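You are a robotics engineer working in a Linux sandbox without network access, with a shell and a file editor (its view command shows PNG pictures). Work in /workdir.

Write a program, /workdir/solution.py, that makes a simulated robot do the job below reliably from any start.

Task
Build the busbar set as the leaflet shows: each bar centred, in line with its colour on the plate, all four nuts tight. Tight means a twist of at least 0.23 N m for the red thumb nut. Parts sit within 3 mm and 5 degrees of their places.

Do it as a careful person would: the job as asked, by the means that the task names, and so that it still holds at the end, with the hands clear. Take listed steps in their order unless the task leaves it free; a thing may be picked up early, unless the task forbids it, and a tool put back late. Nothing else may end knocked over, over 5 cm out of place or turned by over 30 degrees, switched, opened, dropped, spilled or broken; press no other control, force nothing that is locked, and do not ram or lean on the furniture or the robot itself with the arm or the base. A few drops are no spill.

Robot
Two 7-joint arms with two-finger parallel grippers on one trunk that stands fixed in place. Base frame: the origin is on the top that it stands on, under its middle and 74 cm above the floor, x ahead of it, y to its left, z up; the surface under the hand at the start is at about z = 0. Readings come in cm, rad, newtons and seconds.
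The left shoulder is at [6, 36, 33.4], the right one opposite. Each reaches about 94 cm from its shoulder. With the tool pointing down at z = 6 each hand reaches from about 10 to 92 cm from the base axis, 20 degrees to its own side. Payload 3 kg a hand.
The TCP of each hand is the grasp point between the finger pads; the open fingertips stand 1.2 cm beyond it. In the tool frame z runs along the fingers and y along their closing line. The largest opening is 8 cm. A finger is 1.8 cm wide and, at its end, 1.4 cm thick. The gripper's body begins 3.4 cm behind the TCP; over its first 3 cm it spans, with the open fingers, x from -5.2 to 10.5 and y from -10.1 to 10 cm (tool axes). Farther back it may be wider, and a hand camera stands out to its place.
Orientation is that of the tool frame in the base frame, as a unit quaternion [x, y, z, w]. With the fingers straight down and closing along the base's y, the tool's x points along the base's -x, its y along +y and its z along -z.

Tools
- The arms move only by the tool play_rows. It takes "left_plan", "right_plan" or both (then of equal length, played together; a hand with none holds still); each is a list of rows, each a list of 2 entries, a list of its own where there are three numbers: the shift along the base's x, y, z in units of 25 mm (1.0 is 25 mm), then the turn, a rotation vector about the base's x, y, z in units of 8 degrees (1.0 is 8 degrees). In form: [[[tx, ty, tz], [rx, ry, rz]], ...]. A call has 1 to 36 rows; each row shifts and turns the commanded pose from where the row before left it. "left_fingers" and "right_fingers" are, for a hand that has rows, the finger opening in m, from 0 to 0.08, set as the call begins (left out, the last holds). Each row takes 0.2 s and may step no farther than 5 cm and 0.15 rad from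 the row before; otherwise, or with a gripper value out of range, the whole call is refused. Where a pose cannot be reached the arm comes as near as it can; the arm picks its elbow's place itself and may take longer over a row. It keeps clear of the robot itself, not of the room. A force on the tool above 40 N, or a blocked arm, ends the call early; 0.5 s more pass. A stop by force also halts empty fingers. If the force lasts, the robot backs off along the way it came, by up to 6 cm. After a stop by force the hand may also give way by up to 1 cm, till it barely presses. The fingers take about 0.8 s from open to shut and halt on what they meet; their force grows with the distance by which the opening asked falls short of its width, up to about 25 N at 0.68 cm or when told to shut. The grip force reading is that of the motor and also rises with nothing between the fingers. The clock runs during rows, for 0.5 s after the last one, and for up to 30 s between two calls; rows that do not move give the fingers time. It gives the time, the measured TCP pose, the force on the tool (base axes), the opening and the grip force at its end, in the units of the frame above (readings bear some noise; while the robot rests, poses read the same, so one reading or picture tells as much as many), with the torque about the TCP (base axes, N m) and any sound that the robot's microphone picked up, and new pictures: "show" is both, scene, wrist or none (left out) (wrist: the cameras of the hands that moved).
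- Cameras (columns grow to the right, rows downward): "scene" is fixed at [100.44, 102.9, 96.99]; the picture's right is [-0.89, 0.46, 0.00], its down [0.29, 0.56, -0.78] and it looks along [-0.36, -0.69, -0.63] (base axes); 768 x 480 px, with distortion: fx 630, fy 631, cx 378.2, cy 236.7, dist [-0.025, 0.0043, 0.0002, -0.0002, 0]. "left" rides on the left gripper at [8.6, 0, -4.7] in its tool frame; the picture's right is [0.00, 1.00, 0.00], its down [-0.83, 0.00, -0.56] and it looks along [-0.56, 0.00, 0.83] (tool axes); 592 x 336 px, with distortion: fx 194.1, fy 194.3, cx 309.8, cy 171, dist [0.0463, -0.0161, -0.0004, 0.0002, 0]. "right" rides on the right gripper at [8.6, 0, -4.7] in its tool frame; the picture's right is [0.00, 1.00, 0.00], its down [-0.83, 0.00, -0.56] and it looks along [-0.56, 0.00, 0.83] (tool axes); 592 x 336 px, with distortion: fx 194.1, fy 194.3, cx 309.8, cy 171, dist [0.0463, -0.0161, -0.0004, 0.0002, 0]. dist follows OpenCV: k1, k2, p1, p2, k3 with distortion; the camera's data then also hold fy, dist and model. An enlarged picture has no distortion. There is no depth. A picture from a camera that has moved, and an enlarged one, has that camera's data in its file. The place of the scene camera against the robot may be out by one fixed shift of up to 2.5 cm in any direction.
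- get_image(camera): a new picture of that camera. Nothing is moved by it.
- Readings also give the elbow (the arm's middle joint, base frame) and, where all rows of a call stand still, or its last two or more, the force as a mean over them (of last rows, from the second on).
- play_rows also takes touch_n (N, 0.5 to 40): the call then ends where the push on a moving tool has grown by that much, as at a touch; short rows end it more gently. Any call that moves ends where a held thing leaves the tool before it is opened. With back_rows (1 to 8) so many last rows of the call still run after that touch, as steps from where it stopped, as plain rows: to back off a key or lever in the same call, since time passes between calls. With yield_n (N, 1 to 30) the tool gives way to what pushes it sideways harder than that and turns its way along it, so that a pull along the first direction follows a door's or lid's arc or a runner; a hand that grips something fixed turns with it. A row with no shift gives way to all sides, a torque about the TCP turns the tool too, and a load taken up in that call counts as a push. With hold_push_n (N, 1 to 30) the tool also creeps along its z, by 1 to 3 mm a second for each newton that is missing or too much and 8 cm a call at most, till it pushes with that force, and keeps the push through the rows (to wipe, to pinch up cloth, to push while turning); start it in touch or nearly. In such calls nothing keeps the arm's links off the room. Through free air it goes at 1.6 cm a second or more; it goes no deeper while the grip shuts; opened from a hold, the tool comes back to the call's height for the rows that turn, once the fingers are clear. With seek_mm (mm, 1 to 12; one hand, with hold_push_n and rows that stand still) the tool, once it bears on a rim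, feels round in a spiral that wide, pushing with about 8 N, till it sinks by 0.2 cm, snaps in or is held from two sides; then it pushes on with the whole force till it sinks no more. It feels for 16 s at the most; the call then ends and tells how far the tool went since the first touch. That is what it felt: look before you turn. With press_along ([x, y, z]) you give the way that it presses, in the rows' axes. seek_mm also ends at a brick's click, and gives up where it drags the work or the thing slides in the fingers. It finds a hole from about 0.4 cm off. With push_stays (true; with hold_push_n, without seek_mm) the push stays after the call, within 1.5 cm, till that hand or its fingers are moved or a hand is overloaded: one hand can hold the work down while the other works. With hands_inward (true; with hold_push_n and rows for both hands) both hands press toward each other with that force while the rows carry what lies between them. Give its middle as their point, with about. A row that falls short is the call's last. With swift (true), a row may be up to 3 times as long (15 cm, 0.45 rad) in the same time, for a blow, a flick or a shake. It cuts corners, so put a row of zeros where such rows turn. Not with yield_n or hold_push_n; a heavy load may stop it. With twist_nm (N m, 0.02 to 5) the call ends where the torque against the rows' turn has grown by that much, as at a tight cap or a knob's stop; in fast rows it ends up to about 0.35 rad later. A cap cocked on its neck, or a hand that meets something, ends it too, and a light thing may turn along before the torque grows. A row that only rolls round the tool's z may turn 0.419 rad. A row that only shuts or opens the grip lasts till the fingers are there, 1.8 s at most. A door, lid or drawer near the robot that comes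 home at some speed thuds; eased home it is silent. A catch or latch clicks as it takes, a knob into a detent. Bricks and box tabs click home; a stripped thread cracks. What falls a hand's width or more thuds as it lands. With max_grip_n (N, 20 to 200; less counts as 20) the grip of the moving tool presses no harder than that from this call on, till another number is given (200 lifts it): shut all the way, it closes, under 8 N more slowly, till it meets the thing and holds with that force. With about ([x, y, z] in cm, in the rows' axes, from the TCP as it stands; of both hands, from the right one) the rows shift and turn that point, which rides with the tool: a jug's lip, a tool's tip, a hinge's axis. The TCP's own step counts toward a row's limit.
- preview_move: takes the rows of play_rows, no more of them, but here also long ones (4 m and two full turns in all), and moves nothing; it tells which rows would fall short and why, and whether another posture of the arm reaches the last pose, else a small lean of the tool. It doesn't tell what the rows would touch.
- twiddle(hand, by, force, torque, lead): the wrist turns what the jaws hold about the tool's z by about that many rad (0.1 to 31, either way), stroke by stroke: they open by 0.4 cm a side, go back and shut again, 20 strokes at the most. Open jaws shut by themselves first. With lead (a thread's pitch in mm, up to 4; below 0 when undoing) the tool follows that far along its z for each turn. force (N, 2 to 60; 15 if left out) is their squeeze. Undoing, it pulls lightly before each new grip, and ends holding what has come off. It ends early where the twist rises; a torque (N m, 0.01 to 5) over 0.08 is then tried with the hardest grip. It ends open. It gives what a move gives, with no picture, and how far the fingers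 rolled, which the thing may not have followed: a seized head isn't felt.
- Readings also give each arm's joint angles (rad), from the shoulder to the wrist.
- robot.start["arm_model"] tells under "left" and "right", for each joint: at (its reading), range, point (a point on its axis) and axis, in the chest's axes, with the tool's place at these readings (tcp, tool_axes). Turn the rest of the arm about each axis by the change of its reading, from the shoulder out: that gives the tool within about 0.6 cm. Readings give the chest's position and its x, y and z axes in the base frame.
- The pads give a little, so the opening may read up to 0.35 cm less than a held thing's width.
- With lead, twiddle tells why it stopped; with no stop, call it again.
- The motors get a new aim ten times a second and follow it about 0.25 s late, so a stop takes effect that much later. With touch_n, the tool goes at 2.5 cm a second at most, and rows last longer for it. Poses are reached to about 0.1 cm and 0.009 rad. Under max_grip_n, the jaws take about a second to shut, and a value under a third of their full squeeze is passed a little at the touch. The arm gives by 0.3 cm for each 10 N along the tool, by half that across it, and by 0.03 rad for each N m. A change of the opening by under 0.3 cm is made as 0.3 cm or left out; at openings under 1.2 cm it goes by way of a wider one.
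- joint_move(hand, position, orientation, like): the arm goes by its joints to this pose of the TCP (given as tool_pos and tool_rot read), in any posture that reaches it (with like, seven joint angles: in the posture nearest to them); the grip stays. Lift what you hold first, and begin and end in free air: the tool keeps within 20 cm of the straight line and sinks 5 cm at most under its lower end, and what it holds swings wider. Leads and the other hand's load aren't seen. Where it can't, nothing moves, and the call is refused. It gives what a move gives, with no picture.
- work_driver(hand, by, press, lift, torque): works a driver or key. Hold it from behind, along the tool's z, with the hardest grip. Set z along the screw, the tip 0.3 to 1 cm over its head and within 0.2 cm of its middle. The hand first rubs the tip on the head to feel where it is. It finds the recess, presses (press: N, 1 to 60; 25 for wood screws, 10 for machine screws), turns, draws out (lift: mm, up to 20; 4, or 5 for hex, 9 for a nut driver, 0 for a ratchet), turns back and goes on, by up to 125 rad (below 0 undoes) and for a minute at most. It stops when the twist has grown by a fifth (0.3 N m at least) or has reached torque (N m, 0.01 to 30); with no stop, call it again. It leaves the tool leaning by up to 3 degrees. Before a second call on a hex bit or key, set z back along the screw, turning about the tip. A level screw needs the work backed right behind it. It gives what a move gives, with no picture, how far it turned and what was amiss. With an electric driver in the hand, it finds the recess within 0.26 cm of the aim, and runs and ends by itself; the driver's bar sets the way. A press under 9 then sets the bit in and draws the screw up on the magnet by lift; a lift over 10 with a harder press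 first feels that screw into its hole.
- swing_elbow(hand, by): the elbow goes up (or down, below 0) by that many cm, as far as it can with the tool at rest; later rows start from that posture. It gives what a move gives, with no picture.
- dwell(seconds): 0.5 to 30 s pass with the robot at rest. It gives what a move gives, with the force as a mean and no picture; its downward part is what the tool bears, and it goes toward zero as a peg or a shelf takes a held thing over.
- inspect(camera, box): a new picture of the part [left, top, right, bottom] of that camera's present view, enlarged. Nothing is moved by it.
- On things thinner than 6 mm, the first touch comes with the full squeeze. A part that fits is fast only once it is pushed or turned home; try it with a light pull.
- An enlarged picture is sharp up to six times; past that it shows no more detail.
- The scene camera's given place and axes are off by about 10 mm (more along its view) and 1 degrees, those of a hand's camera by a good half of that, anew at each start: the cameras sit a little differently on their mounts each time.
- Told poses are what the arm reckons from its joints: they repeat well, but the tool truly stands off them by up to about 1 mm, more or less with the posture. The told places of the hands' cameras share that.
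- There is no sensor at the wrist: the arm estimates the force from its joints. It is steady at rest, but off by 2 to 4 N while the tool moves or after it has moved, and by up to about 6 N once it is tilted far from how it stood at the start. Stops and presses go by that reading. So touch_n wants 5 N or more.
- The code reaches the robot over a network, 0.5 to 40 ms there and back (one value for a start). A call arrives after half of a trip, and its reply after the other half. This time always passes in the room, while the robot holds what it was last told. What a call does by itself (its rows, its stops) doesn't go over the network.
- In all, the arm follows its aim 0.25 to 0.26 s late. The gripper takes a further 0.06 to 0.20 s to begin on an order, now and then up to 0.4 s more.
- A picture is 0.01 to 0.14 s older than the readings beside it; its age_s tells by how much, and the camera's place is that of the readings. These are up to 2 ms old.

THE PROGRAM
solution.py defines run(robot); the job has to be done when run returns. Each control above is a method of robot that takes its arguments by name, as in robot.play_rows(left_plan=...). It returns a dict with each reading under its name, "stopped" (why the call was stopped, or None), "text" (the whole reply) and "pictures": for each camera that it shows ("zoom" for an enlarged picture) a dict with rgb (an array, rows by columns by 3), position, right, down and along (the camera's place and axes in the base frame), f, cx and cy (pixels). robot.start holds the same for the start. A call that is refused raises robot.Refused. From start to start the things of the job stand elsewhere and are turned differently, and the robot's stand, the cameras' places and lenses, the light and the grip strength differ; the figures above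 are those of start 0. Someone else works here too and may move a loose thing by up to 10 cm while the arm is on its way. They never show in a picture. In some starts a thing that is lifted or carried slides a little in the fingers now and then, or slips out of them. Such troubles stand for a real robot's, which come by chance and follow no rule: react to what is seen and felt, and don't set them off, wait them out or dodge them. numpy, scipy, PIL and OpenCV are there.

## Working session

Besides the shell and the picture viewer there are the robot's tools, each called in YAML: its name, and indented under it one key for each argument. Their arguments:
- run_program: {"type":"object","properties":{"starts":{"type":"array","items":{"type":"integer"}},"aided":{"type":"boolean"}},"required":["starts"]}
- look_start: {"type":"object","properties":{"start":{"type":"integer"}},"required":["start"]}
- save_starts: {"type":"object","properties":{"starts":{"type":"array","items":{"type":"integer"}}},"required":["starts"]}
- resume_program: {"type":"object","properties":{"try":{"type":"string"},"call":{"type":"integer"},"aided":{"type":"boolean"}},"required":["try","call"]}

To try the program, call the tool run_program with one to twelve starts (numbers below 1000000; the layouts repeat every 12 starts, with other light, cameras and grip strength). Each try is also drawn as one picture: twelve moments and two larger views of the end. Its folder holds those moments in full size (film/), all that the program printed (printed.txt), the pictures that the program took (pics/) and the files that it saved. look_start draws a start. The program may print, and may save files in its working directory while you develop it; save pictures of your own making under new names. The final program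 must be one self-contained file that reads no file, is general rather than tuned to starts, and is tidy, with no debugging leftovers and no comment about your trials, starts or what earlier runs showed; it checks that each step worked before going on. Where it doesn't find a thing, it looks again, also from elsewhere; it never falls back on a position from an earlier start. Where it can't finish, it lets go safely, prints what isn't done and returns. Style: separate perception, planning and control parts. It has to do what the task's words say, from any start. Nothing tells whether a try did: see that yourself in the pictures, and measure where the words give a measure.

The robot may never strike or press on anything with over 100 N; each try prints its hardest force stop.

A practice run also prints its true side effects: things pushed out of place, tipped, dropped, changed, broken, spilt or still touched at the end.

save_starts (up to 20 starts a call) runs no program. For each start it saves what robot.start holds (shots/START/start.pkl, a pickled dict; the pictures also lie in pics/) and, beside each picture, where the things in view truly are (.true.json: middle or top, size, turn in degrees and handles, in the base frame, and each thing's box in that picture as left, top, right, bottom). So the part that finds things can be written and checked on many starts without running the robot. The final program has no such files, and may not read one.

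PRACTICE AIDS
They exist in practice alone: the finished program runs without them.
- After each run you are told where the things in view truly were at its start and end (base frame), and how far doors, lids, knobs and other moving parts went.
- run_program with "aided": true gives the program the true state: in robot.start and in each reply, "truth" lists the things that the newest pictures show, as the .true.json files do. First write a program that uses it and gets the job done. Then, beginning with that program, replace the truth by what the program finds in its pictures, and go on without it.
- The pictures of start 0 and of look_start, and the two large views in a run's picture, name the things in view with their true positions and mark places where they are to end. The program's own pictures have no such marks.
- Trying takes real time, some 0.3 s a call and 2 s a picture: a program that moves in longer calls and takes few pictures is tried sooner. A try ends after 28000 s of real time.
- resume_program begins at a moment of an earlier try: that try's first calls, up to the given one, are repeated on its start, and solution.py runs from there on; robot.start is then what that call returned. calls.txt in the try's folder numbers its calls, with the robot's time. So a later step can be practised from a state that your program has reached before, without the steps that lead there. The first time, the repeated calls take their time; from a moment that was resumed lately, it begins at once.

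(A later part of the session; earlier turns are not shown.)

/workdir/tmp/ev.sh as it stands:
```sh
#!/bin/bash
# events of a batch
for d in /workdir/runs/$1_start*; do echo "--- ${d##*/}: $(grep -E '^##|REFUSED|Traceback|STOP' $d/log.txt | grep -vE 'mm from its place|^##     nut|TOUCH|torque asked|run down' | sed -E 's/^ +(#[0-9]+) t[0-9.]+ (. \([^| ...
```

run_program:
  starts: [3,5,7,8]
  aided: true

```text
start 3: the program ran to its end; ended at 1029 s after 405 calls; force stops 0; side effects: none; picture: runs/034_start3/film.png
truly, at the start (base frame, cm): brown support middle [67.3, -0.1, 1.3], turned -174.0 degrees; grey clamp middle [47.3, 35.2, 1.0], turned 168.0 degrees; brown support middle [61.0, 0.3, 1.3], turned 175.0 degrees; grey clamp middle [36.8, 31.4, 1.0], turned -180.0 degrees; red busbar middle [50.4, -33.4, 1.8], turned 104.0 degrees; yellow busbar middle [58.5, -31.3, 1.8], turned 104.0 degrees; blue busbar middle [46.3, -34.4, 1.8], turned 104.0 degrees; black busbar middle [54.5, -32.3, 1.8], turned 104.0 degrees; phase barrier middle [42.2, -35.4, 3.1], turned 104.0 degrees; phase barrier middle [38.2, -36.5, 3.1], turned 104.0 degrees; phase barrier middle [34.1, -37.5, 3.1], turned 104.0 degrees; clear shroud middle [62.9, 33.3, 1.2], turned 90.0 degrees; red thumb nut middle [67.2, -16.2, 0.8], turned 94.0 degrees; red thumb nut middle [59.2, -12.3, 0.8], turned 85.0 degrees; red thumb nut middle [67.2, 17.7, 0.8], turned 85.0 degrees; red thumb nut middle [61.6, 15.6, 0.8], turned 79.0 degrees
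truly, at the end (base frame, cm): brown support middle [46.3, 11.1, 2.6], turned -94.0 degrees; grey clamp middle [47.3, 35.2, 1.0], turned 168.0 degrees; brown support middle [45.0, -5.7, 2.6], turned 86.0 degrees; grey clamp middle [36.8, 31.4, 1.0], turned -180.0 degrees; red busbar middle [40.8, 6.3, 4.4], turned 86.0 degrees; yellow busbar middle [44.0, 2.9, 4.6], turned 86.0 degrees; blue busbar middle [46.3, -34.4, 1.8], turned 104.0 degrees; black busbar middle [54.5, -32.3, 1.8], turned 104.0 degrees; phase barrier middle [42.2, -35.4, 3.1], turned 104.0 degrees; phase barrier middle [38.2, -36.5, 3.1], turned 104.0 degrees; phase barrier middle [34.1, -37.5, 3.1], turned 104.0 degrees; clear shroud middle [62.9, 33.3, 1.2], turned 90.0 degrees; red thumb nut middle [67.2, -16.2, 0.8], turned 94.0 degrees; red thumb nut middle [59.2, -12.3, 0.8], turned 85.0 degrees; red thumb nut middle [67.2, 17.7, 0.8], turned 85.0 degrees; red thumb nut middle [61.6, 15.6, 0.8], turned 79.0 degrees
Traceback (most recent call last):
  File "solution.py", line 1791, in run
    try: _main(_Robot(robot))
         ~~~~~^^^^^^^^^^^^^^^
  File "solution.py", line 1827, in _main
    for step in job.steps[:4]: job.build(step)
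                               ~~~~~~~~~^^^^^^
  File "solution.py", line 1682, in build
    raise Trouble("too many mishaps in one step")
<run_path>.Trouble: too many mishaps in one step

## yellow bar: 0.7 mm from its place
 real 1259

start 5: the program ran to its end; ended at 293 s after 155 calls; force stops 0; side effects: bb low1 on the floor; bb low2 on the floor; picture: runs/034_start5/film.png
truly, at the start (base frame, cm): brown support middle [65.7, -2.9, 1.3], turned 170.0 degrees; grey clamp middle [42.5, 27.4, 1.0], turned 176.0 degrees; brown support middle [59.2, -2.1, 1.3], turned -177.0 degrees; grey clamp middle [36.0, 31.4, 1.0], turned -177.0 degrees; red busbar middle [50.5, -41.5, 1.8], turned 84.0 degrees; yellow busbar middle [58.9, -42.3, 1.8], turned 84.0 degrees; blue busbar middle [46.3, -41.0, 1.8], turned 84.0 degrees; black busbar middle [54.7, -41.9, 1.8], turned 84.0 degrees; phase barrier middle [42.2, -40.6, 3.1], turned 84.0 degrees; phase barrier middle [38.0, -40.2, 3.1], turned 84.0 degrees; phase barrier middle [33.8, -39.8, 3.1], turned 84.0 degrees; clear shroud middle [55.6, 28.2, 1.2], turned 91.0 degrees; red thumb nut middle [66.1, -20.8, 0.8], turned 111.0 degrees; red thumb nut middle [58.5, -24.0, 0.8], turned 80.0 degrees; red thumb nut middle [67.5, 14.2, 0.8], turned 85.0 degrees; red thumb nut middle [65.9, 9.3, 0.8], turned 91.0 degrees
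truly, at the end (base frame, cm): brown support middle [86.9, -5.8, -72.7], turned -135.0 degrees; grey clamp middle [42.5, 27.4, 1.0], turned 176.0 degrees; brown support middle [93.1, -10.9, -70.0], turned -20.0 degrees; grey clamp middle [36.0, 31.4, 1.0], turned -177.0 degrees; red busbar middle [50.5, -41.5, 1.8], turned 84.0 degrees; yellow busbar middle [58.9, -42.3, 1.8], turned 84.0 degrees; blue busbar middle [46.3, -41.0, 1.8], turned 84.0 degrees; black busbar middle [54.7, -41.9, 1.8], turned 84.0 degrees; phase barrier middle [42.2, -40.6, 3.1], turned 84.0 degrees; phase barrier middle [38.0, -40.2, 3.1], turned 84.0 degrees; phase barrier middle [33.8, -39.8, 3.1], turned 84.0 degrees; clear shroud middle [55.6, 28.2, 1.2], turned 91.0 degrees; red thumb nut middle [66.1, -20.8, 0.8], turned 111.0 degrees; red thumb nut middle [58.5, -24.0, 0.8], turned 80.0 degrees; red thumb nut middle [67.5, 14.2, 0.8], turned 85.0 degrees; red thumb nut middle [65.9, 9.3, 0.8], turned 91.0 degrees
Traceback (most recent call last):
  File "solution.py", line 1791, in run
    try: _main(_Robot(robot))
         ~~~~~^^^^^^^^^^^^^^^
  File "solution.py", line 1827, in _main
    for step in job.steps[:4]: job.build(step)
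                               ~~~~~~~~~^^^^^^
  File "solution.py", line 1674, in build
    grasp = self.find(seat)
  File "solution.py", line 1390, in find
    raise Trouble(f"no {seat.shape.name} was found")
<run_path>.Trouble: no support was found

## left support: the support has slipped out of the fingers; trying again
 real 279

start 7: the program ran to its end; ended at 963 s after 534 calls; force stops 0; side effects: none; picture: runs/034_start7/film.png
truly, at the start (base frame, cm): brown support middle [66.2, -9.7, 1.3], turned 175.0 degrees; grey clamp middle [46.8, 22.9, 1.0], turned 178.0 degrees; brown support middle [61.3, -6.2, 1.3], turned 178.0 degrees; grey clamp middle [39.9, 27.1, 1.0], turned 161.0 degrees; red busbar middle [49.5, -39.0, 1.8], turned 81.0 degrees; yellow busbar middle [57.8, -40.4, 1.8], turned 81.0 degrees; blue busbar middle [45.3, -38.4, 1.8], turned 81.0 degrees; black busbar middle [53.6, -39.7, 1.8], turned 81.0 degrees; phase barrier middle [41.2, -37.7, 3.1], turned 81.0 degrees; phase barrier middle [37.0, -37.0, 3.1], turned 81.0 degrees; clear shroud middle [65.1, 24.7, 1.2], turned 84.0 degrees; red thumb nut middle [65.5, -26.4, 0.8], turned 59.0 degrees; red thumb nut middle [59.0, -22.0, 0.8], turned 78.0 degrees; red thumb nut middle [68.9, 6.1, 0.8], turned 117.0 degrees; red thumb nut middle [62.4, 7.3, 0.8], turned 82.0 degrees; bar rest middle [45.3, -38.4, 0.8], turned 81.0 degrees
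truly, at the end (base frame, cm): brown support middle [45.1, -14.6, 2.6], turned 84.0 degrees; grey clamp middle [45.1, -14.7, 5.3], turned 84.0 degrees; brown support middle [46.8, 2.2, 2.6], turned 84.0 degrees; grey clamp middle [46.8, 2.3, 5.3], turned 84.0 degrees; red busbar middle [40.9, -5.6, 4.1], turned 84.0 degrees; yellow busbar middle [44.3, -6.2, 4.1], turned 84.0 degrees; blue busbar middle [47.6, -6.3, 4.1], turned 84.0 degrees; black busbar middle [51.0, -6.7, 4.1], turned 84.0 degrees; phase barrier middle [49.4, -6.5, 4.0], turned 84.0 degrees; phase barrier middle [42.6, -5.8, 4.0], turned -96.0 degrees; phase barrier middle [46.0, -6.2, 4.0], turned -96.0 degrees; clear shroud middle [65.1, 24.7, 1.2], turned 84.0 degrees; red thumb nut middle [65.5, -26.4, 0.8], turned 59.0 degrees; red thumb nut middle [58.5, -22.0, 0.8], turned 74.0 degrees; red thumb nut middle [68.9, 6.1, 0.8], turned 117.0 degrees; red thumb nut middle [62.4, 7.3, 0.8], turned 82.0 degrees
## end
 real 929

start 8: the program ran to its end; ended at 654 s after 380 calls; force stops 1, the hardest at 40 N; side effects: none; picture: runs/034_start8/film.png
truly, at the start (base frame, cm): brown support middle [65.1, -8.8, 1.3], turned 176.0 degrees; grey clamp middle [47.6, 29.2, 1.0], turned 164.0 degrees; brown support middle [60.2, -7.1, 1.3], turned 174.0 degrees; grey clamp middle [39.7, 27.5, 1.0], turned 168.0 degrees; red busbar middle [55.3, -43.1, 1.8], turned 89.0 degrees; yellow busbar middle [63.7, -43.3, 1.8], turned 89.0 degrees; blue busbar middle [51.1, -43.0, 1.8], turned 89.0 degrees; black busbar middle [59.5, -43.2, 1.8], turned 89.0 degrees; phase barrier middle [46.9, -42.9, 3.1], turned 89.0 degrees; phase barrier middle [42.7, -42.8, 3.1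], turned 89.0 degrees; phase barrier middle [38.5, -42.7, 3.1], turned 89.0 degrees; clear shroud middle [61.9, 23.3, 1.2], turned 85.0 degrees; red thumb nut middle [63.6, -24.5, 0.8], turned 109.0 degrees; red thumb nut middle [59.0, -20.7, 0.8], turned 85.0 degrees; red thumb nut middle [67.1, 5.1, 0.8], turned 64.0 degrees; red thumb nut middle [61.0, 5.4, 0.8], turned 84.0 degrees
truly, at the end (base frame, cm): 
## end
 real 648
```

```bash
cd /workdir && tmp/ev.sh 034 30; for s in 3 7 8; do echo $s; grep -E "hand_over|put_down|make_room|nudge" runs/034_start$s/log.txt | cut -c1-60 | tr '\n' ';'; done; echo; grep -A32 -m1 "hand_over" runs/034_start8/log.txt | grep -v TRUTH | cut -c1-190
```

```text
--- 034_start3: EMULATED roll right support;right support: the support has slipped out of the fingers; trying again;EMULATED roll yellow bar;yellow bar: the yellow bar has slipped out of the fingers; trying again;yellow bar: the fingers met something on their way to the yellow bar; trying again;yellow bar: the fingers met something on their way to the yellow bar; trying again;yellow bar: the yellow bar does not go into its seat; trying again;yellow bar: the yellow bar does not go into its seat; trying again;yellow bar: the yellow bar does not go into its seat; trying again;Traceback (most recent call last):;
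--- 034_start5: EMULATED roll right support;right support: the support has slipped out of the fingers; trying again;EMULATED roll left support;left support: the support has slipped out of the fingers; trying again;Traceback (most recent call last):;
--- 034_start7: EMULATED roll right support;right support: the support has slipped out of the fingers; trying again;#86 r (47.70,1.79,12.79) : the held thing left the tool ;left support: the support has slipped out of the fingers; trying again;#129 r (41.38,2.32,8.22) : the held thing left the tool ;left support: the support has slipped out of the fingers; trying again;EMULATED roll yellow bar;yellow bar: the yellow bar has slipped out of the fingers; trying again;EMULATED roll blue bar;blue bar: the blue bar has slipped out of the fingers; trying again;#282 r (50.98,-6.51,4.98) : it sank and bears again, or is held from two sides ['the right tool went since the first touch: [-0.16;yellow bar: the yellow bar left the fingers no room and was drawn aside; trying again;EMULATED roll barrier 1;barrier 1: the barrier has slipped out of the fingers; trying again;EMULATED roll right clamp;right clamp: the clamp has slipped out of the fingers; trying again;end;
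--- 034_start8: EMULATED roll right support;right support: the support has slipped out of the fingers; trying again;EMULATED roll yellow bar;yellow bar: the yellow bar has slipped out of the fingers; trying again;EMULATED roll barrier 1;barrier 1: the barrier has slipped out of the fingers; trying again;barrier 3: the fingers met something on their way to the barrier; trying again;#288 r (44.64,-47.35,2.84) : the force on the tool passed its limit at 40 N (the readings are from after the stop) ;EMULATED roll right clamp;right clamp: the clamp has slipped out of the fingers; trying again;end;
3
  > hand_over call 66 real 139;  > hand_over call 76 real 160;  > nudge call 145 real 350  red bar ;  > nudge call 154 real 359  red bar ;  > hand_over call 226 real 469;  > put_down call 265 real 695;  > put_down call 308 real 929;  > put_down call 357 real 1143;  > nudge call 396 real 1251  yellow bar ;7
  > hand_over call 106 real 201;  > hand_over call 244 real 501;  > nudge call 286 real 574  black bar ;  > make_room call 295 real 583 right (61.32,-41.11,0.18|-10;  > hand_over call 317 real 626;  > hand_over call 386 real 729;8
  > hand_over call 85 real 169;  > hand_over call 290 real 508;
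  > hand_over call 85 real 169
    #86 t173.8 l (60.55,0.37,23.76|-179.96,0.11,45.18) w2.60 F[-0.2 -0.7 -4.6] M[ 0.  -0.1  0. ]   
  > look_at_held call 86 real 175
    view 29 left f185 noise 1.3 look_at_held
      fit support (55.05,0.91,22.43|-179.95,0.41,-44.82) q0.88 c1.00 s0.58 e[0.02 0.03 0.02] d[-0.05 -0.   -0.02  0.05  0.15  0.16]
      fit support (55.05,0.92,22.43|-179.99,0.38,-44.81) q0.88 c1.00 s0.58 e[0.02 0.02 0.02] d[-0.   -0.01 -0.02  0.06  0.15  0.11]
      hold (-5.51,-0.51,1.30|-0.11,-0.15,89.94)
    #88 t176.9 r (49.44,-11.53,34.99|0.04,-0.51,45.03) w4.60 F[-1.5 -0.3  2.3] M[-0.24 -0.4  -0.3 ]   
    #89 t179.5 r (49.54,-3.11,26.48|0.04,-0.51,45.03) w4.60 F[ 0.  -0.5  1. ] M[-0.07 -0.26 -0.06]   
    view 30 right f267 noise 1.1 aim
      fit support (55.12,0.93,22.40|0.03,-0.40,44.83) q0.93 c0.98 s0.74 e[0.03 0.01 0.03] d[-0.03 -0.01 -0.03  0.01  0.36  0.03]
  > take call 90 real 185 right (55.12,0.93,22.40|0.03,-0.40,44.83) hold[-5.5   0.    2.75] open4.60 room0.00
    #91 t180.5 r (49.59,-3.23,26.47|-0.04,-0.11,44.77) w4.60 F[-0.3 -0.2  0.9] M[-0.12 -0.16 -0.14]   
    #92 t182.7 r (49.64,-1.01,24.29|-0.04,-0.11,44.77) w4.60 F[ 1.9  1.8 -0.7] M[-0.03 -0.19  0.06]   
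    #93 t184.3 r (49.64,-1.01,24.29|-0.04,-0.11,44.77) w2.80 F[ 1.8  1.3 -0.3] M[ 0.4  -0.33  0.21]   
    #94 t185.3 l (60.56,0.35,23.71|-179.96,0.11,45.18) w4.60 F[-0.5  0.  -2.2] M[-0.04  0.    0.1 ]   
    #95 t187.4 l (60.51,10.99,34.24|-179.96,0.11,45.18) w4.60 F[-0.7 -0.9 -2.1] M[ 0.04 -0.07  0.01]   
  > insert call 95 real 200 left support
    #96 t191.9 l (44.98,48.03,29.99|-45.18,-0.24,-0.27) w4.60 F[ 0.6 -2.6 -1.1] M[ 0.23 -0.02 -0.01]   
    #97 t196.8 l (45.00,48.02,30.00|-45.28,-0.30,-0.12) w4.60 F[-0.4 -1.3 -1.4] M[ 0.16 -0.27 -0.04]   
    #98 t199.2 r (40.62,3.19,12.67|-4.59,0.11,-0.00) w2.80 F[ 0.2 -0.6  1.5] M[0.04 0.06 0.01]   
  > look_at_held call 98 real 219
    view 31 right f185 noise 1.0 look_at_held
      fit support (46.10,2.76,9.98|-4.56,-0.44,-0.02) q0.98 c0.59 s0.60 e[0.03 0.02 0.04] d[-0.08 -0.01 -0.22 -0.06  1.46  0.01]
      fit support (46.09,2.76,9.93|-4.55,-0.07,-0.02) q0.98 c0.61 s0.61 e[0.02 0.02 0.03] d[ 0.01 -0.01  0.02 -0.06 -0.17  0.02]
      hold (-5.48,0.00,2.73|-0.02,0.17,0.06)
    #100 t200.8 r (40.69,3.19,11.24|-5.04,0.34,-0.02) w2.80 F[1.7 0.2 3.7] M[-0.13  0.11  0.02]   
  > align call 100 real 222  
```

```bash
cd /workdir && cat > tmp/lg.sh <<'E'
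#!/bin/bash
# tmp/lg.sh RUN from to : log between calls
awk -v a=$2 -v b=$3 '/^    #[0-9]+ t/{n=substr($1,2)+0} n>=a&&n<=b' /workdir/runs/$1/log.txt | grep -vE "${4:-^xxx}" | sed -E 's/ e\[[^]]*\]//; s/ d\[[^]]*\]//; s/ M\[[^]]*\]//; s/ t[0-9.]+ / /; s/ real [0-9]+//; s/ +/ /g; s/noise [0-9.]+ //' | cut -c1-170
E
chmod +x tmp/lg.sh; tmp/lg.sh 034_start3 133 250 'look_at_held|> align|fit jig' | head -150
```

```text
 #134 r (40.54,3.19,6.43|85.70,-0.17,-0.16) w0.47 F[-0.1 0.9 -3.2] 
 fit red bar (40.53,3.12,4.51|85.66,-0.02,-0.18) q0.97 c0.76 s0.60
 fit red bar (40.53,3.19,4.44|85.65,-0.42,-0.18) q0.97 c0.76 s0.60
 hold (0.02,-0.02,1.98|0.00,0.20,0.05)
 TRUTH red busbar (40.6, 3.0, 5.6) 86.0 1
 #136 r (40.60,3.07,6.48|86.03,0.74,0.22) w0.47 F[-1.1 0.9 -3.7] 
 fit red bar (40.56,3.01,4.54|86.03,0.61,0.07) q0.99 c0.76 s0.60
 fit red bar (40.56,3.04,4.51|86.02,0.45,0.07) q0.99 c0.76 s0.60
 hold (0.02,-0.02,1.97|0.00,0.21,0.07)
 TRUTH red busbar (40.6, 3.1, 5.5) 86.0 0
 #138 r (40.53,3.16,6.45|86.03,0.32,-0.17) w0.47 F[-1. 0.9 -3.8] 
 #139 r (40.52,3.22,5.51|86.03,0.58,0.22) w0.47 F[-1. -0.3 -2. ] STOP stopped in row 6 : TOUCH 
 TRUTH brown support (46.4, 11.2, 2.6) -94.0 0
 TRUTH red busbar (40.7, 3.3, 4.6) 86.0 3
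 #140 r (40.62,3.36,5.38|85.54,0.58,0.22) w0.50 F[-3.9 3.7 4.5] ['the right tool went since the first touch: [0.1, 0.1, -0.13]']
 TRUTH red busbar (40.9, 3.4, 4.6) 87.0 3
 #141 r (40.82,3.44,5.22|87.00,0.65,-0.02) w0.50 F[-2.4 2.4 5.3] ['the right tool went since the first touch: [0.17, 0.08, -0.14]']
 > release call 141
 TRUTH red busbar (40.8, 3.4, 4.6) 87.0 3
 #142 r (40.80,3.40,5.22|86.92,0.65,-0.02) w1.49 F[-0.8 1.1 1. ] 
 #143 r (40.87,3.31,8.01|86.03,0.73,0.06) w1.49 F[-1.6 1.9 -0.3] 
 > confirm call 143 red bar
 #144 r (40.94,3.32,15.96|86.12,13.74,0.27) w8.00 F[-1.2 1.8 1.8] 
 view 41 right f185 measure
 fit red bar (40.79,3.50,3.10|86.81,0.02,0.03) q0.93 c0.91 s1.00
 > nudge call 145 red bar 
 #146 r (39.71,-7.82,8.06|85.70,0.24,-0.09) w1.55 F[-1.2 0.9 -0.3] 
 > take call 146 right (39.76,-7.83,3.10|85.94,-0.01,0.00) hold[0. 0. 1.9] open1.50 room0.00
 #147 r (39.71,-7.83,8.06|86.19,0.24,-0.09) w1.55 F[-1.2 1. -0.6] 
 #148 r (39.75,-7.80,4.95|86.19,0.24,-0.09) w1.55 F[-0.8 1.7 -0.4] 
 TRUTH red busbar (40.6, 3.4, 4.6) 86.0 3
 #149 r (39.80,-7.82,4.97|86.11,-0.41,-0.23) w0.50 F[ 0.6 2.6 -0.8] 
 TRUTH brown support (46.2, 11.2, 2.6) -94.0 0
 TRUTH red busbar (40.6, 3.0, 4.6) 86.0 3
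 #150 r (39.74,-8.24,5.04|86.19,-0.08,-0.08) w0.50 F[-0.4 3. 0. ] 
 > release call 150
 #151 r (39.75,-8.24,5.04|86.19,-0.09,-0.24) w1.49 F[-0.4 3.2 0.8] 
 #152 r (39.67,-8.24,8.04|86.19,-0.08,-0.08) w1.49 F[-0.6 2.5 -2. ] 
 #153 r (39.72,-8.26,16.04|86.12,13.97,-0.31) w8.00 F[-1.4 1.8 -0.6] 
 view 42 right f185 measure
 fit red bar (40.53,3.38,3.09|86.17,0.31,0.02) q0.87 c0.77 s1.00
 > nudge call 154 red bar 
 #155 r (39.78,-7.83,7.90|86.03,0.01,0.16) w1.52 F[1. 1. 0.1] 
 > take call 155 right (39.76,-7.89,3.10|85.94,-0.01,0.00) hold[0. 0. 1.9] open1.50 room0.00
 #156 r (39.75,-7.96,7.90|86.03,0.01,0.16) w1.52 F[ 0.8 1.5 -0.2] 
 #157 r (39.73,-7.93,5.05|86.03,0.01,0.32) w1.52 F[-0.7 0.4 -0.6] 
 #158 r (39.72,-7.93,5.06|86.03,0.01,0.16) w0.50 F[-0.6 0.5 -0.5] 
 #159 r (39.71,-8.28,5.13|86.11,0.17,0.32) w0.50 F[-1.9 1. -0.7] 
 > release call 159
 TRUTH red busbar (40.5, 2.6, 4.6) 86.0 3
 #160 r (39.71,-8.28,5.14|86.11,-0.08,-0.08) w1.49 F[-1.2 1.1 -0.7] 
 #161 r (39.67,-8.32,8.15|86.03,-0.08,-0.08) w1.49 F[-3. 0.8 -0.7] 
 #162 r (39.72,-8.29,15.98|86.04,13.99,0.33) w7.97 F[0. 1.9 0.7] 
 view 43 right f185 measure
 fit red bar (40.54,3.08,3.13|86.02,0.20,0.01) q0.93 c0.81 s1.00
## red bar: 0.4 mm from its place
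===== fill call 163 yellow bar right (58.50,-31.22,0.74|104.25,0.04,-0.09) hold[0. 0. 1.9] open1.80 room0.30
 > approach call 163 right (58.50,-31.22,0.74|104.25,0.04,-0.09) hold[0. 0. 1.9] open1.80 room0.30
 #164 r (58.47,-31.22,15.96|103.94,14.22,-0.47) w7.97 F[-2. 0.8 0.7] 
 view 44 right f185 follow
 fit yellow bar (58.50,-31.23,0.76|104.21,0.01,-0.00) q1.00 c0.91 s1.00
 fit yellow bar (54.46,-32.32,0.81|104.20,-0.20,0.12) q0.92 c0.43 s1.00
 #166 r (58.48,-31.20,7.24|104.29,0.14,0.18) w1.80 F[-0.6 2.3 -0.5] 
 view 45 right f198 aim
 fit yellow bar (58.52,-31.24,0.76|104.24,-0.07,0.00) q1.00 c0.90 s0.88
 > take call 167 right (58.52,-31.24,0.76|104.24,-0.07,0.00) hold[0. 0. 1.9] open1.80 room0.30
 #168 r (58.52,-31.24,7.26|104.22,-0.16,-0.02) w1.80 F[-1.8 3.1 -0.3] 
 #169 r (58.52,-31.21,2.61|104.22,-0.16,-0.02) w1.80 F[-0.9 0.8 1. ] 
 #170 r (58.52,-31.21,2.62|104.22,-0.16,-0.02) w0.47 F[-0.7 1.3 0.8] 
 TRUTH yellow busbar (58.5, -31.3, 4.3) 104.0 0
 #171 r (58.45,-31.23,5.17|104.29,-0.18,0.14) w0.47 F[-0.3 -0.1 -2.9] 
 TRUTH yellow busbar (65.1, -0.1, 10.0) 90.0 0
 #172 r (65.04,-0.01,10.82|90.32,-0.16,-0.16) w0.47 F[-1.9 0.9 -3.6] 
 TRUTH yellow busbar (64.7, -0.1, 10.7) 90.0 28
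 #173 r (65.04,-0.02,11.48|89.94,0.43,28.07) w0.47 F[ 1.1 2.6 -2.5] [ 0.3 1.06 0.34 0.97 -0.06 1.56 -1.02] EL[35.22, -24.1, 41.9] 
 TRUTH yellow busbar (61.9, -0.2, 0.3) 90.0 90
 #174 r (65.04,-0.01,11.53|89.98,0.26,27.90) w3.47 F[ 1.4 2.4 -0.7] [ 0.3 1.06 0.34 0.98 -0.06 1.56 -1.02] EL[35.21, -24.12, 41.98] 
 #175 r (65.00,0.01,14.50|89.98,0.26,27.90) w3.47 F[ 0.1 1.4 -0.1] [ 0.29 1.02 0.35 0.97 -0.06 1.61 -1.01] EL[34.87, -24.29, 43.19] 
 #176 r (65.00,0.01,14.48|89.98,0.26,27.90) w3.47 F[ 0.2 1.5 -0.2] [ 0.29 1.02 0.35 0.97 -0.06 1.61 -1.01] EL[34.87, -24.29, 43.19] 
 #177 r (65.00,0.01,14.48|89.98,0.26,27.90) w0.00 F[ 0.1 1.5 -0.1] [ 0.29 1.02 0.35 0.97 -0.06 1.61 -1.01] EL[34.87, -24.29, 43.19] 
## EMULATED roll yellow bar
 > insert call 177 yellow bar
## yellow bar: the yellow bar has slipped out of the fingers; trying again
 > recover call 177 
 > search_round call 177 
 #178 r (44.98,-48.07,30.05|44.92,-0.15,0.06) w0.00 F[-0.2 3.1 -1.9] 
 #179 r (45.00,-48.05,30.04|44.92,-0.04,0.11) w0.00 F[-0.3 3.2 -2. ] 
 #180 l (65.90,8.95,18.97|0.04,19.92,0.24) w7.97 F[ 1.2 3.4 -4. ] 
 view 46 left f185 locate_from_three_sides
 #182 l (65.88,-7.65,19.03|-0.14,20.15,-0.14) w7.97 F[-0.2 3.6 -1.3] [ 0.51 1.27 0.29 0.38 -0.07 1.79 0.63] EL[33.31, 18.12, 35.31] ['left hand out of reach, approached a
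 #183 l (65.85,-7.49,19.03|-2.84,20.16,-0.27) w7.97 F[ 0.4 3.5 -1.6] [ 0.5 1.23 0.29 0.45 -0.07 1.77 0.59] EL[33.32, 18.41, 36.49] ['left hand out of reach, approached as
 fallen (60.90,-0.13,0.24|90.04,-0.51,84.90) q1.00 c0.73 s1.00
 fallen (61.84,0.53,6.18|89.95,0.40,-56.52) q0.61 c0.45 s1.00
 fallen (83.28,-18.03,1.86|141.11,-1.26,12.15) q0.69 c0.23 s0.91
 #184 l (62.92,8.88,18.92|-0.26,19.92,-0.16) w7.97 F[-0.5 3. -4. ] 
 view 47 left f460 locate_from_three_sides
 #186 l (62.85,-9.13,18.99|0.24,20.04,0.04) w7.97 F[ 0.2 1.6 -2.3] [0.5 0.98 0.23 0.91 0.02 1.55 0.65] EL[32.12, 19.7, 44.41] 
 view 48 left f465 locate_from_three_sides
 #188 l (64.09,-8.40,18.99|-18.11,19.93,-0.03) w7.97 F[-0.5 1.6 -3.3] [ 0.57 1.23 0.18 0.42 -0.06 1.82 0.34] EL[32.5, 17.1, 36.19] ['left hand out of reach, approached as
 fallen (60.94,-0.10,0.11|89.83,0.03,84.65) q0.91 c0.95 s1.00
 fallen (60.74,-0.07,1.41|90.02,0.70,59.79) q0.50 c0.91 s1.00
 fallen (61.28,0.50,5.93|90.02,0.23,-61.55) q0.58 c0.45 s0.95
===== fill call 188 yellow bar left (60.94,-0.10,0.11|-90.17,-0.03,-84.65) hold[-4.5 -1. 1. ] open3.30 room0.30
 > approach call 188 left (60.94,-0.10,0.11|-90.17,-0.03,-84.65) hold[-4.5 -1. 1. ] open3.30 room0.30
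 #189 l (61.32,4.43,7.20|-90.10,-0.32,5.51) w3.29 F[ 0.6 -0.9 -2.5] 
 view 49 left f219 aim
 fit yellow bar (60.92,-0.11,0.07|-90.08,-0.30,-84.67) q0.97 c0.81 s1.00
 > take call 190 left (60.92,-0.11,0.07|-90.08,-0.30,-84.67) hold[-4.5 -1. 1. ] open3.30 room0.30
 #191 l (61.23,4.35,7.21|-90.10,-0.32,5.51) w3.29 F[ 1.2 -0.4 -2. ] 
 #192 l (61.85,4.41,1.52|-90.10,-0.32,5.35) w3.29 F[ 0.8 -0.4 -1.5] STOP stopped in row 14 : TOUCH 
 #193 l (61.51,4.41,4.48|-90.10,-0.32,5.51) w3.29 F[ 1.5 0. -3.5] 
## yellow bar: the fingers met something on their way to the yellow bar; trying again
 > recover call 193 
 > search_round call 193 
 #194 l (62.55,13.40,18.98|0.22,20.04,-0.08) w8.00 F[-0.9 1. -1.7] 
 view 50 left f185 locate_from_three_sides
 #196 l (62.44,-4.66,19.05|0.00,20.04,0.00) w8.00 F[ 1.6 4.6 -3.2] 
 view 51 left f185 locate_from_three_sides
 #198 l (69.99,-1.53,19.01|-90.19,20.12,-0.12) w8.00 F[-1.2 -0.4 -2.5] [ 0.51 0.96 0.19 0.95 -0.44 1.47 -0.85] EL[31.9, 19.9, 45.01] 
 view 52 left f185 locate_from_three_sides
 fallen (60.94,-0.11,0.24|89.90,0.03,90.32) q0.85 c0.95 s1.00
 fallen (59.71,0.30,6.46|89.00,4.83,-5.25) q0.48 c0.63 s0.99
 fallen (82.80,-16.81,0.50|140.59,-3.72,13.17) q0.61 c0.23 s0.94
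 #200 l (63.00,8.93,19.06|0.02,19.92,0.12) w8.00 F[-0.3 2. -1.6] 
 view 53 left f457 locate_from_three_sides
 #202 l (62.89,-9.18,18.96|-0.08,20.04,0.22) w8.00 F[ 0.6 3.9 -2.7] [0.55 0.98 0.14 0.9 0.09 1.56 0.62] EL[31.71, 18.99, 44.3] 
 view 54 left f462 locate_from_three_sides
 #204 l (64.22,-8.40,19.04|-17.93,19.66,-0.31) w8.00 F[-0.1 2.1 -1.4] [ 0.57 1.16 0.14 0.55 -0.01 1.76 0.34] EL[32.5, 17.51, 38.4] ['left hand out of reach, approached as
 fallen (60.93,-0.09,0.14|89.85,-0.00,86.58) q0.92 c0.95 s1.00
 fallen (59.82,-1.52,5.39|89.65,1.82,114.09) q0.72 c0.50 s1.00
===== fill call 204 yellow bar left (60.93,-0.09,0.14|-90.15,0.00,-86.58) hold[-4.5 -1. 1. ] open3.30 room0.30
 > approach call 204 left (60.93,-0.09,0.14|-90.15,0.00,-86.58) hold[-4.5 -1. 1. ] open3.30 room0.30
 #205 l (61.46,4.42,7.12|-90.17,-0.16,3.40) w3.32 F[ 1.8 -0.2 -1. ] 
 view 55 left f218 aim
 fit yellow bar (60.92,-0.10,0.16|-90.06,-0.28,-86.59) q0.97 c0.83 s1.00
 > take call 206 left (60.92,-0.10,0.16|-90.06,-0.28,-86.59) hold[-4.5 -1. 1. ] open3.30 room0.30
 #207 l (61.46,4.42,7.12|-90.17,-0.16,3.40) w3.32 F[ 1.7 0.1 -1.2] 
 #208 l (61.86,4.39,1.42|-90.16,0.00,3.24) w3.32 F[-0.9 3. -1.5] STOP stopped in row 14 : TOUCH 
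 #209 l (61.66,4.41,4.44|-90.17,-0.16,3.40) w3.32 F[ 0.7 1.3 -2.5] 
## yellow bar: the fingers met something on their way to the yellow bar; trying again
 > recover call 209 
 > search_round call 209 
 #210 l (62.70,13.42,18.95|0.14,20.39,0.14) w8.00 F[-2.2 1.8 -2.8] 
 view 56 left f185 locate_from_three_sides
 #212 l (62.58,-4.69,19.00|0.04,19.70,0.24) w8.00 F[ 0.9 3.3 -3.9] 
 view 57 left f185 locate_from_three_sides
 #214 l (69.97,-1.53,18.98|-90.40,19.86,-0.40) w8.00 F[-1.5 1. -2.1] [ 0.51 0.96 0.17 0.95 -0.42 1.47 -0.86] EL[31.9, 19.81, 45.01] 
 view 58 left f185 locate_from_three_sides
 fallen (60.94,-0.11,0.20|89.97,0.05,89.20) q0.89 c0.95 s1.00
 fallen (59.76,-3.67,7.13|88.46,5.54,-10.53) q0.50 c0.55 s1.00
```

```bash
cd /workdir && grep "TRUTH brown" runs/034_start3/log.txt | sed 's/ *TRUTH brown support//' | tr '\n' ';'; echo; tmp/lg.sh 034_start3 50 66 '^    #|view'; tmp/lg.sh 034_start3 93 97 '^    #|view';  tmp/lg.sh 034_start3 222 236 'view|> '; echo; tmp/lg.sh 034_start8 255 291 'view|> |w8.00|w7.97'
```

```text
 (67.3, -0.1, 1.3) -174.0 0; (61.0, 0.3, 1.3) 175.0 0; (61.0, 0.3, 3.8) 175.0 0; (61.0, 0.0, 10.3) 180.0 0; (59.9, -0.2, 10.5) -180.0 46; (60.3, -0.5, 1.3) 180.0 0; (60.3, -0.5, 1.3) 179.0 0; (60.3, -0.4, 3.8) 179.0 0; (55.0, 0.0, 23.4) 91.0 45; (55.0, 0.1, 23.3) 91.0 45; (55.0, 0.1, 23.4) 91.0 45; (55.0, 0.1, 23.4) 91.0 46; (55.1, 0.0, 23.3) 89.0 135; (55.1, 0.0, 23.2) 89.0 135; (55.1, 0.0, 23.1) 89.0 135; (55.0, 0.0, 23.1) 89.0 135; (45.0, -5.8, 11.3) 86.0 179; (45.0, -5.7, 9.9) 86.0 180; (45.0, -5.8, 9.8) 86.0 179; (45.1, -5.7, 9.9) 86.0 180; (45.1, -5.7, 2.8) 86.0 180; (45.0, -5.7, 2.6) 86.0 180; (67.3, -0.1, 3.8) -174.0 0; (46.3, 11.1, 11.4) -95.0 0; (46.3, 11.2, 9.9) -94.0 0; (46.3, 11.2, 9.8) -94.0 0; (46.3, 11.2, 2.6) -94.0 0; (46.4, 11.2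, 2.6) -94.0 0; (46.2, 11.2, 2.6) -94.0 0; (46.4, 11.1, 2.6) -94.0 0; (46.3, 11.1, 2.6) -94.0 0; (46.3, 11.3, 2.6) -94.0 0; (46.3, 11.2, 2.6) -95.0 0; (46.2, 11.2, 2.6) -95.0 0;
 fallen (60.37,-0.41,-0.05|89.52,0.08,-0.10) q0.91 c0.99 s1.00
 fallen (64.25,-0.07,5.12|97.97,-5.06,58.33) q0.54 c0.83 s1.00
 fallen (60.38,-0.41,2.54|89.53,-0.07,-179.91) q0.87 c0.94 s1.00
===== fill call 60 right support left (60.38,-0.41,2.54|-90.47,0.07,179.91) hold[-3. -0. 0.9] open3.35 room0.19
 > approach call 60 left (60.38,-0.41,2.54|-90.47,0.07,179.91) hold[-3. -0. 0.9] open3.35 room0.19
 fit support (60.36,-0.41,2.55|-90.52,0.00,179.93) q0.95 c0.84 s1.00
 > take call 62 left (60.36,-0.41,2.55|-90.52,0.00,179.93) hold[-3. -0. 0.9] open3.35 room0.19
 TRUTH brown support (60.3, -0.5, 1.3) 179.0 0
 TRUTH brown support (60.3, -0.4, 3.8) 179.0 0
 > hand_over call 66
 TRUTH brown support (55.0, 0.0, 23.4) 91.0 45
 > align call 93 
 > look_at_held call 93
 fit support (45.04,-5.71,8.56|-4.48,-0.22,0.20) q0.90 c0.62 s0.65
 fit support (45.05,-5.71,8.57|-4.48,-0.27,0.20) q0.90 c0.62 s0.65
 hold (-5.46,-0.01,2.81|0.17,-0.06,0.10)
 fit jig (45.73,2.71,1.31|-4.34,-0.05,-0.01) q0.82 c0.65 s0.79
 TRUTH brown support (45.0, -5.8, 9.8) 86.0 179
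 > look_at_held call 95
 fit support (45.04,-5.82,8.49|-4.43,0.50,-0.23) q0.87 c0.60 s0.65
 fit support (45.05,-5.82,8.51|-4.44,0.34,-0.24) q0.87 c0.60 s0.65
 hold (-5.46,-0.01,2.81|0.16,-0.07,0.19)
 fit jig (45.72,2.72,1.31|-4.32,-0.04,-0.01) q0.83 c0.67 s0.79
 TRUTH brown support (45.1, -5.7, 9.9) 86.0 180
 TRUTH brown support (45.1, -5.7, 2.8) 86.0 180
 #223 l (61.65,4.41,7.22|-89.83,0.16,2.59) w3.35 F[-0.1 0.4 -1.4] 
 #224 l (61.89,4.34,1.37|-89.84,-0.08,2.67) w3.32 F[-0.9 1.1 -0.4] STOP stopped in row 14 : TOUCH 
 TRUTH yellow busbar (61.9, -0.1, 0.3) 90.0 90
 #225 l (61.83,4.40,1.38|-89.84,-0.08,2.67) w1.95 F[-1.3 0.8 -1.4] 
 TRUTH yellow busbar (61.9, -0.2, 2.7) 90.0 90
 #226 l (61.86,4.40,3.86|-89.84,0.08,2.67) w1.95 F[-0.4 1.5 -3.6] 
 TRUTH yellow busbar (55.0, 0.0, 23.0) 0.0 133
 #227 l (59.60,0.79,23.79|179.70,-0.12,45.28) w1.95 F[ 2.4 2.6 -5.1] 
 fit yellow bar (55.04,0.66,22.21|179.56,0.11,-44.95) q0.94 c0.89 s0.78
 fit yellow bar (55.04,0.68,22.22|179.54,0.09,-45.06) q0.93 c0.89 s0.77
 hold (-4.53,-1.20,1.00|-0.02,-0.24,90.23)
 #229 r (50.39,-11.19,34.16|-0.47,0.07,45.13) w2.29 F[ 0.9 2. -1.2] 
 #230 r (50.56,-2.79,25.68|-0.45,-0.19,44.77) w2.29 F[-0.5 0.1 -0.8] 
 fit yellow bar (55.00,0.79,22.22|-0.35,-0.42,45.04) q0.99 c0.82 s0.80
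 #232 r (50.40,-2.77,25.64|-0.52,-0.65,45.18) w2.29 F[-0.3 1.1 -1.3] 
 #233 r (50.45,-0.59,23.55|-0.52,-0.65,45.18) w2.29 F[-2. 0.9 -2.4] 
 TRUTH yellow busbar (55.0, 0.0, 23.0) 0.0 134
 #234 r (50.42,-0.56,23.57|-0.46,-0.80,45.39) w0.50 F[-3.5 1.7 -2.2] 
 TRUTH yellow busbar (55.0, 0.0, 22.9) 0.0 135
 #235 l (59.56,0.81,23.82|179.74,-0.02,44.92) w3.97 F[ 2.9 2.6 -2.7] 
 #236 l (59.57,11.40,34.45|179.68,0.13,44.92) w3.97 F[ 2.7 2.2 -3.6] 

 #255 r (42.37,-42.78,7.92|88.30,0.00,0.00) w0.20 F[0. 1.3 0.2] 
 TRUTH phase barrier (45.4, -5.7, 12.3) 85.0 0
 #256 r (45.37,-5.71,14.69|85.38,-0.01,-0.32) w0.20 F[-0.3 -0.3 1. ] 
 fit barrier (45.44,-5.42,9.04|85.44,-11.34,-0.40) q0.74 c1.00 s0.70
 fit barrier (45.40,-5.73,10.05|85.28,0.23,-0.41) q0.99 c1.00 s0.81
 hold (0.02,0.00,4.64|0.06,-0.19,-0.01)
 TRUTH phase barrier (45.3, -5.7, 6.8) 85.0 1
 #258 r (45.35,-5.75,9.15|85.06,-0.56,0.11) w0.20 F[1. 0.5 2.3] 
 fit barrier (45.31,-6.11,4.01|85.07,13.12,0.27) q0.81 c1.00 s0.55
 fit barrier (45.35,-5.72,4.50|84.95,-0.41,0.09) q0.93 c1.00 s0.81
 hold (0.03,-0.00,4.64|0.04,-0.14,-0.05)
 fit jig (45.39,-5.71,1.28|-4.83,-0.03,0.00) q0.85 c0.74 s0.31
 TRUTH phase barrier (45.4, -5.7, 6.8) 85.0 0
 #260 r (45.45,-5.69,9.15|85.06,-0.09,-0.24) w0.20 F[ 1.3 -0.7 3.6] 
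 fit barrier (45.41,-6.02,3.90|85.02,12.00,0.01) q0.79 c1.00 s0.55
 fit barrier (45.45,-5.72,4.47|84.88,-0.02,-0.17) q0.98 c1.00 s0.81
 hold (0.03,0.00,4.65|0.09,-0.09,-0.02)
 fit jig (45.37,-5.72,1.28|-4.81,-0.04,-0.00) q0.85 c0.92 s0.31
 TRUTH phase barrier (45.3, -5.8, 6.8) 85.0 0
 #262 r (45.36,-5.72,9.12|85.54,0.17,0.32) w0.20 F[ 0.3 -0.6 1.8] 
 TRUTH phase barrier (45.3, -5.7, 4.0) 85.0 0
 #263 r (45.36,-5.69,6.33|85.54,0.17,0.32) w0.20 F[-0.2 0.2 2.6] 
 TRUTH phase barrier (45.3, -5.7, 4.0) 85.0 1
 #264 r (45.36,-5.69,6.33|85.54,0.17,0.32) w1.28 F[0.5 0.5 2.4] 
 #265 r (45.37,-5.71,9.28|85.54,0.17,0.32) w1.28 F[1.4 1.3 1. ] 
 #266 r (45.37,-5.67,16.02|85.40,13.82,-0.23) w7.96 F[0.3 0.7 2.4] 
 fit jig (45.41,-5.74,1.30|-4.81,-0.06,0.00) q0.85 c0.64 s0.67
 fit barrier (45.39,-5.76,1.80|85.28,0.01,-0.05) q1.00 c1.00 s1.00
## barrier 2: 0.2 mm from its place
===== fill call 267 barrier 3 right (47.35,-42.82,1.67|88.54,0.02,-79.62) hold[-3. -1.1 2.25] open5.80 room0.30
 #268 r (45.94,-45.76,7.11|88.64,0.20,10.30) w5.76 F[0.8 1.5 1.5] 
 fit barrier (47.34,-43.18,1.65|88.40,0.06,-79.68) q0.65 c0.93 s1.00
 #270 r (45.96,-46.11,7.12|88.64,0.20,10.30) w5.76 F[0.9 2.4 1.4] 
 TRUTH phase barrier (44.9, -42.8, 1.7) 89.0 90
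 #271 r (45.28,-46.19,3.56|88.64,0.20,10.14) w5.76 F[1.3 3.6 0.8] STOP stopped in row 10 : TOUCH 
 #272 r (45.83,-46.13,6.48|88.64,0.20,10.30) w5.76 F[1.1 1. 0.7] 
## barrier 3: the fingers met something on their way to the barrier; trying again
 #273 r (46.81,-55.12,18.98|-0.22,19.81,0.08) w7.96 F[-0.2 0.9 2.4] 
 #275 r (46.80,-37.16,19.00|0.22,19.70,-0.08) w7.96 F[0.4 0.6 2.6] 
 #277 r (54.90,-40.13,19.05|90.02,20.12,0.08) w7.96 F[2.4 0. 1.4] 
 fallen (42.65,-42.79,1.67|88.37,-0.07,89.14) q0.98 c1.00 s1.00
 #279 r (45.84,-51.90,18.97|-0.22,20.04,0.08) w7.96 F[ 2.1 -0.3 2.2] 
 #281 r (45.92,-33.81,19.02|0.20,20.04,-0.20) w7.96 F[-0.5 1. 2.8] 
 #283 r (53.87,-36.94,18.98|89.87,19.79,-0.27) w7.96 F[ 2.2 -0.4 1.7] 
 fallen (42.65,-42.75,1.74|88.45,-0.16,89.43) q0.86 c1.00 s1.00
===== fill call 284 barrier 3 right (42.65,-42.75,1.74|88.45,-0.16,89.43) hold[-4.5 1.1 2.25] open5.80 room0.23
 #285 r (44.79,-47.28,7.20|88.87,-0.00,-0.49) w5.76 F[-0.3 0.6 3.7] 
 fit barrier (42.62,-42.78,1.73|88.45,-0.11,89.60) q1.00 c1.00 s1.00
 #287 r (44.67,-47.31,7.20|88.38,-0.01,-0.49) w5.76 F[0.3 1.5 2.9] 
 #288 r (44.64,-47.35,2.84|88.38,-0.00,-0.32) w5.76 F[ 1.7 -1.3 1.3] STOP stopped in row 11 : the force on the tool passed its limit at 40 N (the readings are from after 
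 TRUTH phase barrier (44.9, -42.7, 1.7) 87.0 90
 #289 r (44.63,-47.35,2.83|88.38,-0.00,-0.32) w4.40 F[ 2.8 -1.4 0.5] ['stops so far: 1, the hardest at 40 N']
 TRUTH phase barrier (44.9, -42.7, 4.3) 87.0 90
 #290 r (44.67,-47.35,5.35|88.38,-0.00,-0.32) w4.40 F[1.7 1.5 1.6] ['stops so far: 1, the hardest at 40 N']
 TRUTH phase barrier (54.9, 0.1, 24.3) 179.0 135
 #291 r (59.52,-0.80,24.94|179.89,-0.04,-45.54) w4.40 F[ 0.2 -0.5 -0.2] ['stops so far: 1, the hardest at 40 N']
 fit barrier (54.86,-1.48,22.62|178.83,-0.98,44.54) q0.90 c1.00 s0.87
 fit barrier (54.97,-1.52,22.67|178.80,-0.67,44.58) q0.82 c1.00 s0.87
 hold (-4.63,1.14,2.26|0.03,1.52,-90.01)
```

```bash
cd /workdir && tmp/lg.sh 034_start7 295 303 'view|> |w8.00|w7.97'; tmp/lg.sh 034_start7 127 150 'view|> |w8.00|w7.9|hold \(|fit jig' | head -40;  tmp/lg.sh 034_start7 279 285 'view|> |w8.00|w7.9|hold \(|fit jig'
```

```text
 #296 r (62.32,-41.30,5.37|-101.03,0.09,0.07) w0.00 F[-0.7 -0.3 1.7] [ 1.04 1.16 -1.19 2.04 1.34 1.06 0.9 ] EL[27.89, -13.88, 43.2] 
 TRUTH yellow busbar (62.3, -41.3, 0.2) 79.0 90
 #297 r (62.29,-41.32,1.72|-101.03,0.09,0.07) w0.00 F[ 0.2 -0.8 0.3] [ 0.99 1.2 -1.11 2.01 1.39 1.01 0.89] EL[28.99, -14.29, 41.61] STOP stopped in row 16 : TOUCH 
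 TRUTH yellow busbar (64.7, -41.7, 0.2) 80.0 90
 #298 r (64.79,-41.84,1.72|-101.03,0.09,0.07) w0.00 F[-2.7 0.7 8. ] [ 0.93 1.22 -1.1 1.92 1.36 1.02 0.92] EL[30.4, -15.58, 40.8] 
 TRUTH yellow busbar (64.7, -41.7, 0.3) 80.0 90
 #299 r (64.74,-41.83,4.35|-101.03,0.25,0.06) w0.00 F[ 0.3 -1.2 0.4] [ 0.95 1.17 -1.14 1.94 1.31 1.04 0.93] EL[29.7, -15.5, 42.49] 
## yellow bar: the yellow bar left the fingers no room and was drawn aside; trying again
 #300 r (65.79,-50.77,19.04|0.12,19.92,0.02) w7.99 F[-2. 0.2 0.4] 
 #302 r (65.69,-32.78,18.98|0.00,19.92,0.00) w7.99 F[1.1 1. 1.1] 
 #127 r (41.24,2.78,4.60|-6.92,-4.44,0.73) w2.83 F[ 3.1 11.9 7.3] ['the right tool went since the first touch: [0.01, -0.09, 0.0]']
 TRUTH brown support (46.9, 2.3, 2.9) 85.0 2
 #128 r (41.19,2.80,4.61|-4.25,-4.58,0.17) w2.81 F[-5.3 7.4 6.1] ['the right tool went since the first touch: [-0.05, 0.02, 0.01]']
 TRUTH brown support (46.8, 2.3, 3.1) 84.0 5
 #129 r (41.38,2.32,8.22|-2.74,-4.59,-0.35) w0.00 F[ 0.6 -0.6 0.5] STOP stopped in row 5 : the held thing left the tool 
 #130 r (41.28,2.86,11.33|-5.62,-4.25,-0.14) w0.00 F[-0.7 1.1 1. ] 
## left support: the support has slipped out of the fingers; trying again
 #131 r (45.01,-48.05,30.03|44.77,-0.07,0.47) w0.00 F[-0.9 0.8 0.7] 
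 #132 r (45.04,-48.01,30.06|44.77,-0.01,0.62) w0.00 F[ 0.4 -1. 0.5] 
 fallen (46.78,2.38,1.82|174.21,-2.76,-3.18) q0.84 c1.00 s0.89
 fallen (42.10,-14.26,1.32|173.97,-0.46,0.04) q0.67 c1.00 s0.92
 fallen (46.80,2.38,1.83|174.14,-2.94,-2.94) q0.77 c1.00 s0.88
===== fill call 144 left support left (46.80,2.38,1.83|-5.86,2.94,2.94) hold[0. 0. 2.75] open4.10 room0.30
 #145 l (47.02,2.03,7.22|-5.88,3.26,3.16) w4.10 F[-0.9 -0.7 0.2] 
 fit support (46.81,2.39,1.79|-5.77,2.85,2.97) q0.89 c0.96 s0.83
 #147 l (47.07,2.12,7.20|-5.55,2.78,2.85) w4.10 F[-1.1 -0.6 1.1] 
 #148 l (46.94,2.24,4.53|-5.55,2.78,2.85) w4.10 F[-1. -0.8 0.9] 
 TRUTH brown support (46.8, 2.3, 3.1) 84.0 4
 #149 l (46.94,2.28,4.50|-5.56,2.66,2.86) w2.77 F[-0.8 -0.5 0.6] 
 TRUTH brown support (46.8, 2.3, 5.7) 84.0 4
 #150 l (46.96,2.26,7.04|-5.55,2.78,2.85) w2.77 F[ 1. -0.6 -4.5] 
 TRUTH brown support (46.8, 2.3, 11.3) 84.0 1
 #279 r (51.09,-6.65,6.41|84.32,-0.34,-0.31) w0.49 F[-0.6 0.1 -1.1] 
 fit black bar (51.06,-6.76,4.61|84.13,0.58,-0.27) q0.90 c0.87 s0.70
 fit black bar (51.07,-6.68,4.51|84.16,-0.12,-0.27) q0.91 c0.87 s0.69
 TRUTH black busbar (51.2, -6.6, 4.9) 84.0 0
 #281 r (51.14,-6.63,5.79|84.32,-0.42,-0.22) w0.49 F[ 0. 0.5 -2.6] STOP stopped in row 5 : TOUCH 
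 TRUTH brown support (46.8, 2.3, 2.6) 84.0 0
 TRUTH red busbar (40.8, -5.6, 4.1) 84.0 0
 TRUTH black busbar (51.0, -6.5, 4.1) 84.0 0
 #282 r (50.98,-6.51,4.98|84.49,0.00,0.00) w0.49 F[ 0.1 -1.3 -1.1] STOP stopped in row 3 : it sank and bears again, or is held from two sides ['the right tool went since 
 #283 r (50.98,-6.51,4.98|84.49,0.00,0.00) w1.48 F[ 0.1 -1.3 1. ] 
 #284 r (50.99,-6.53,7.99|84.49,0.00,0.00) w1.48 F[ 0.4 0. -0.1] 
 fit black bar (50.98,-6.56,3.09|84.35,-0.06,0.01) q0.98 c0.91 s1.00
```

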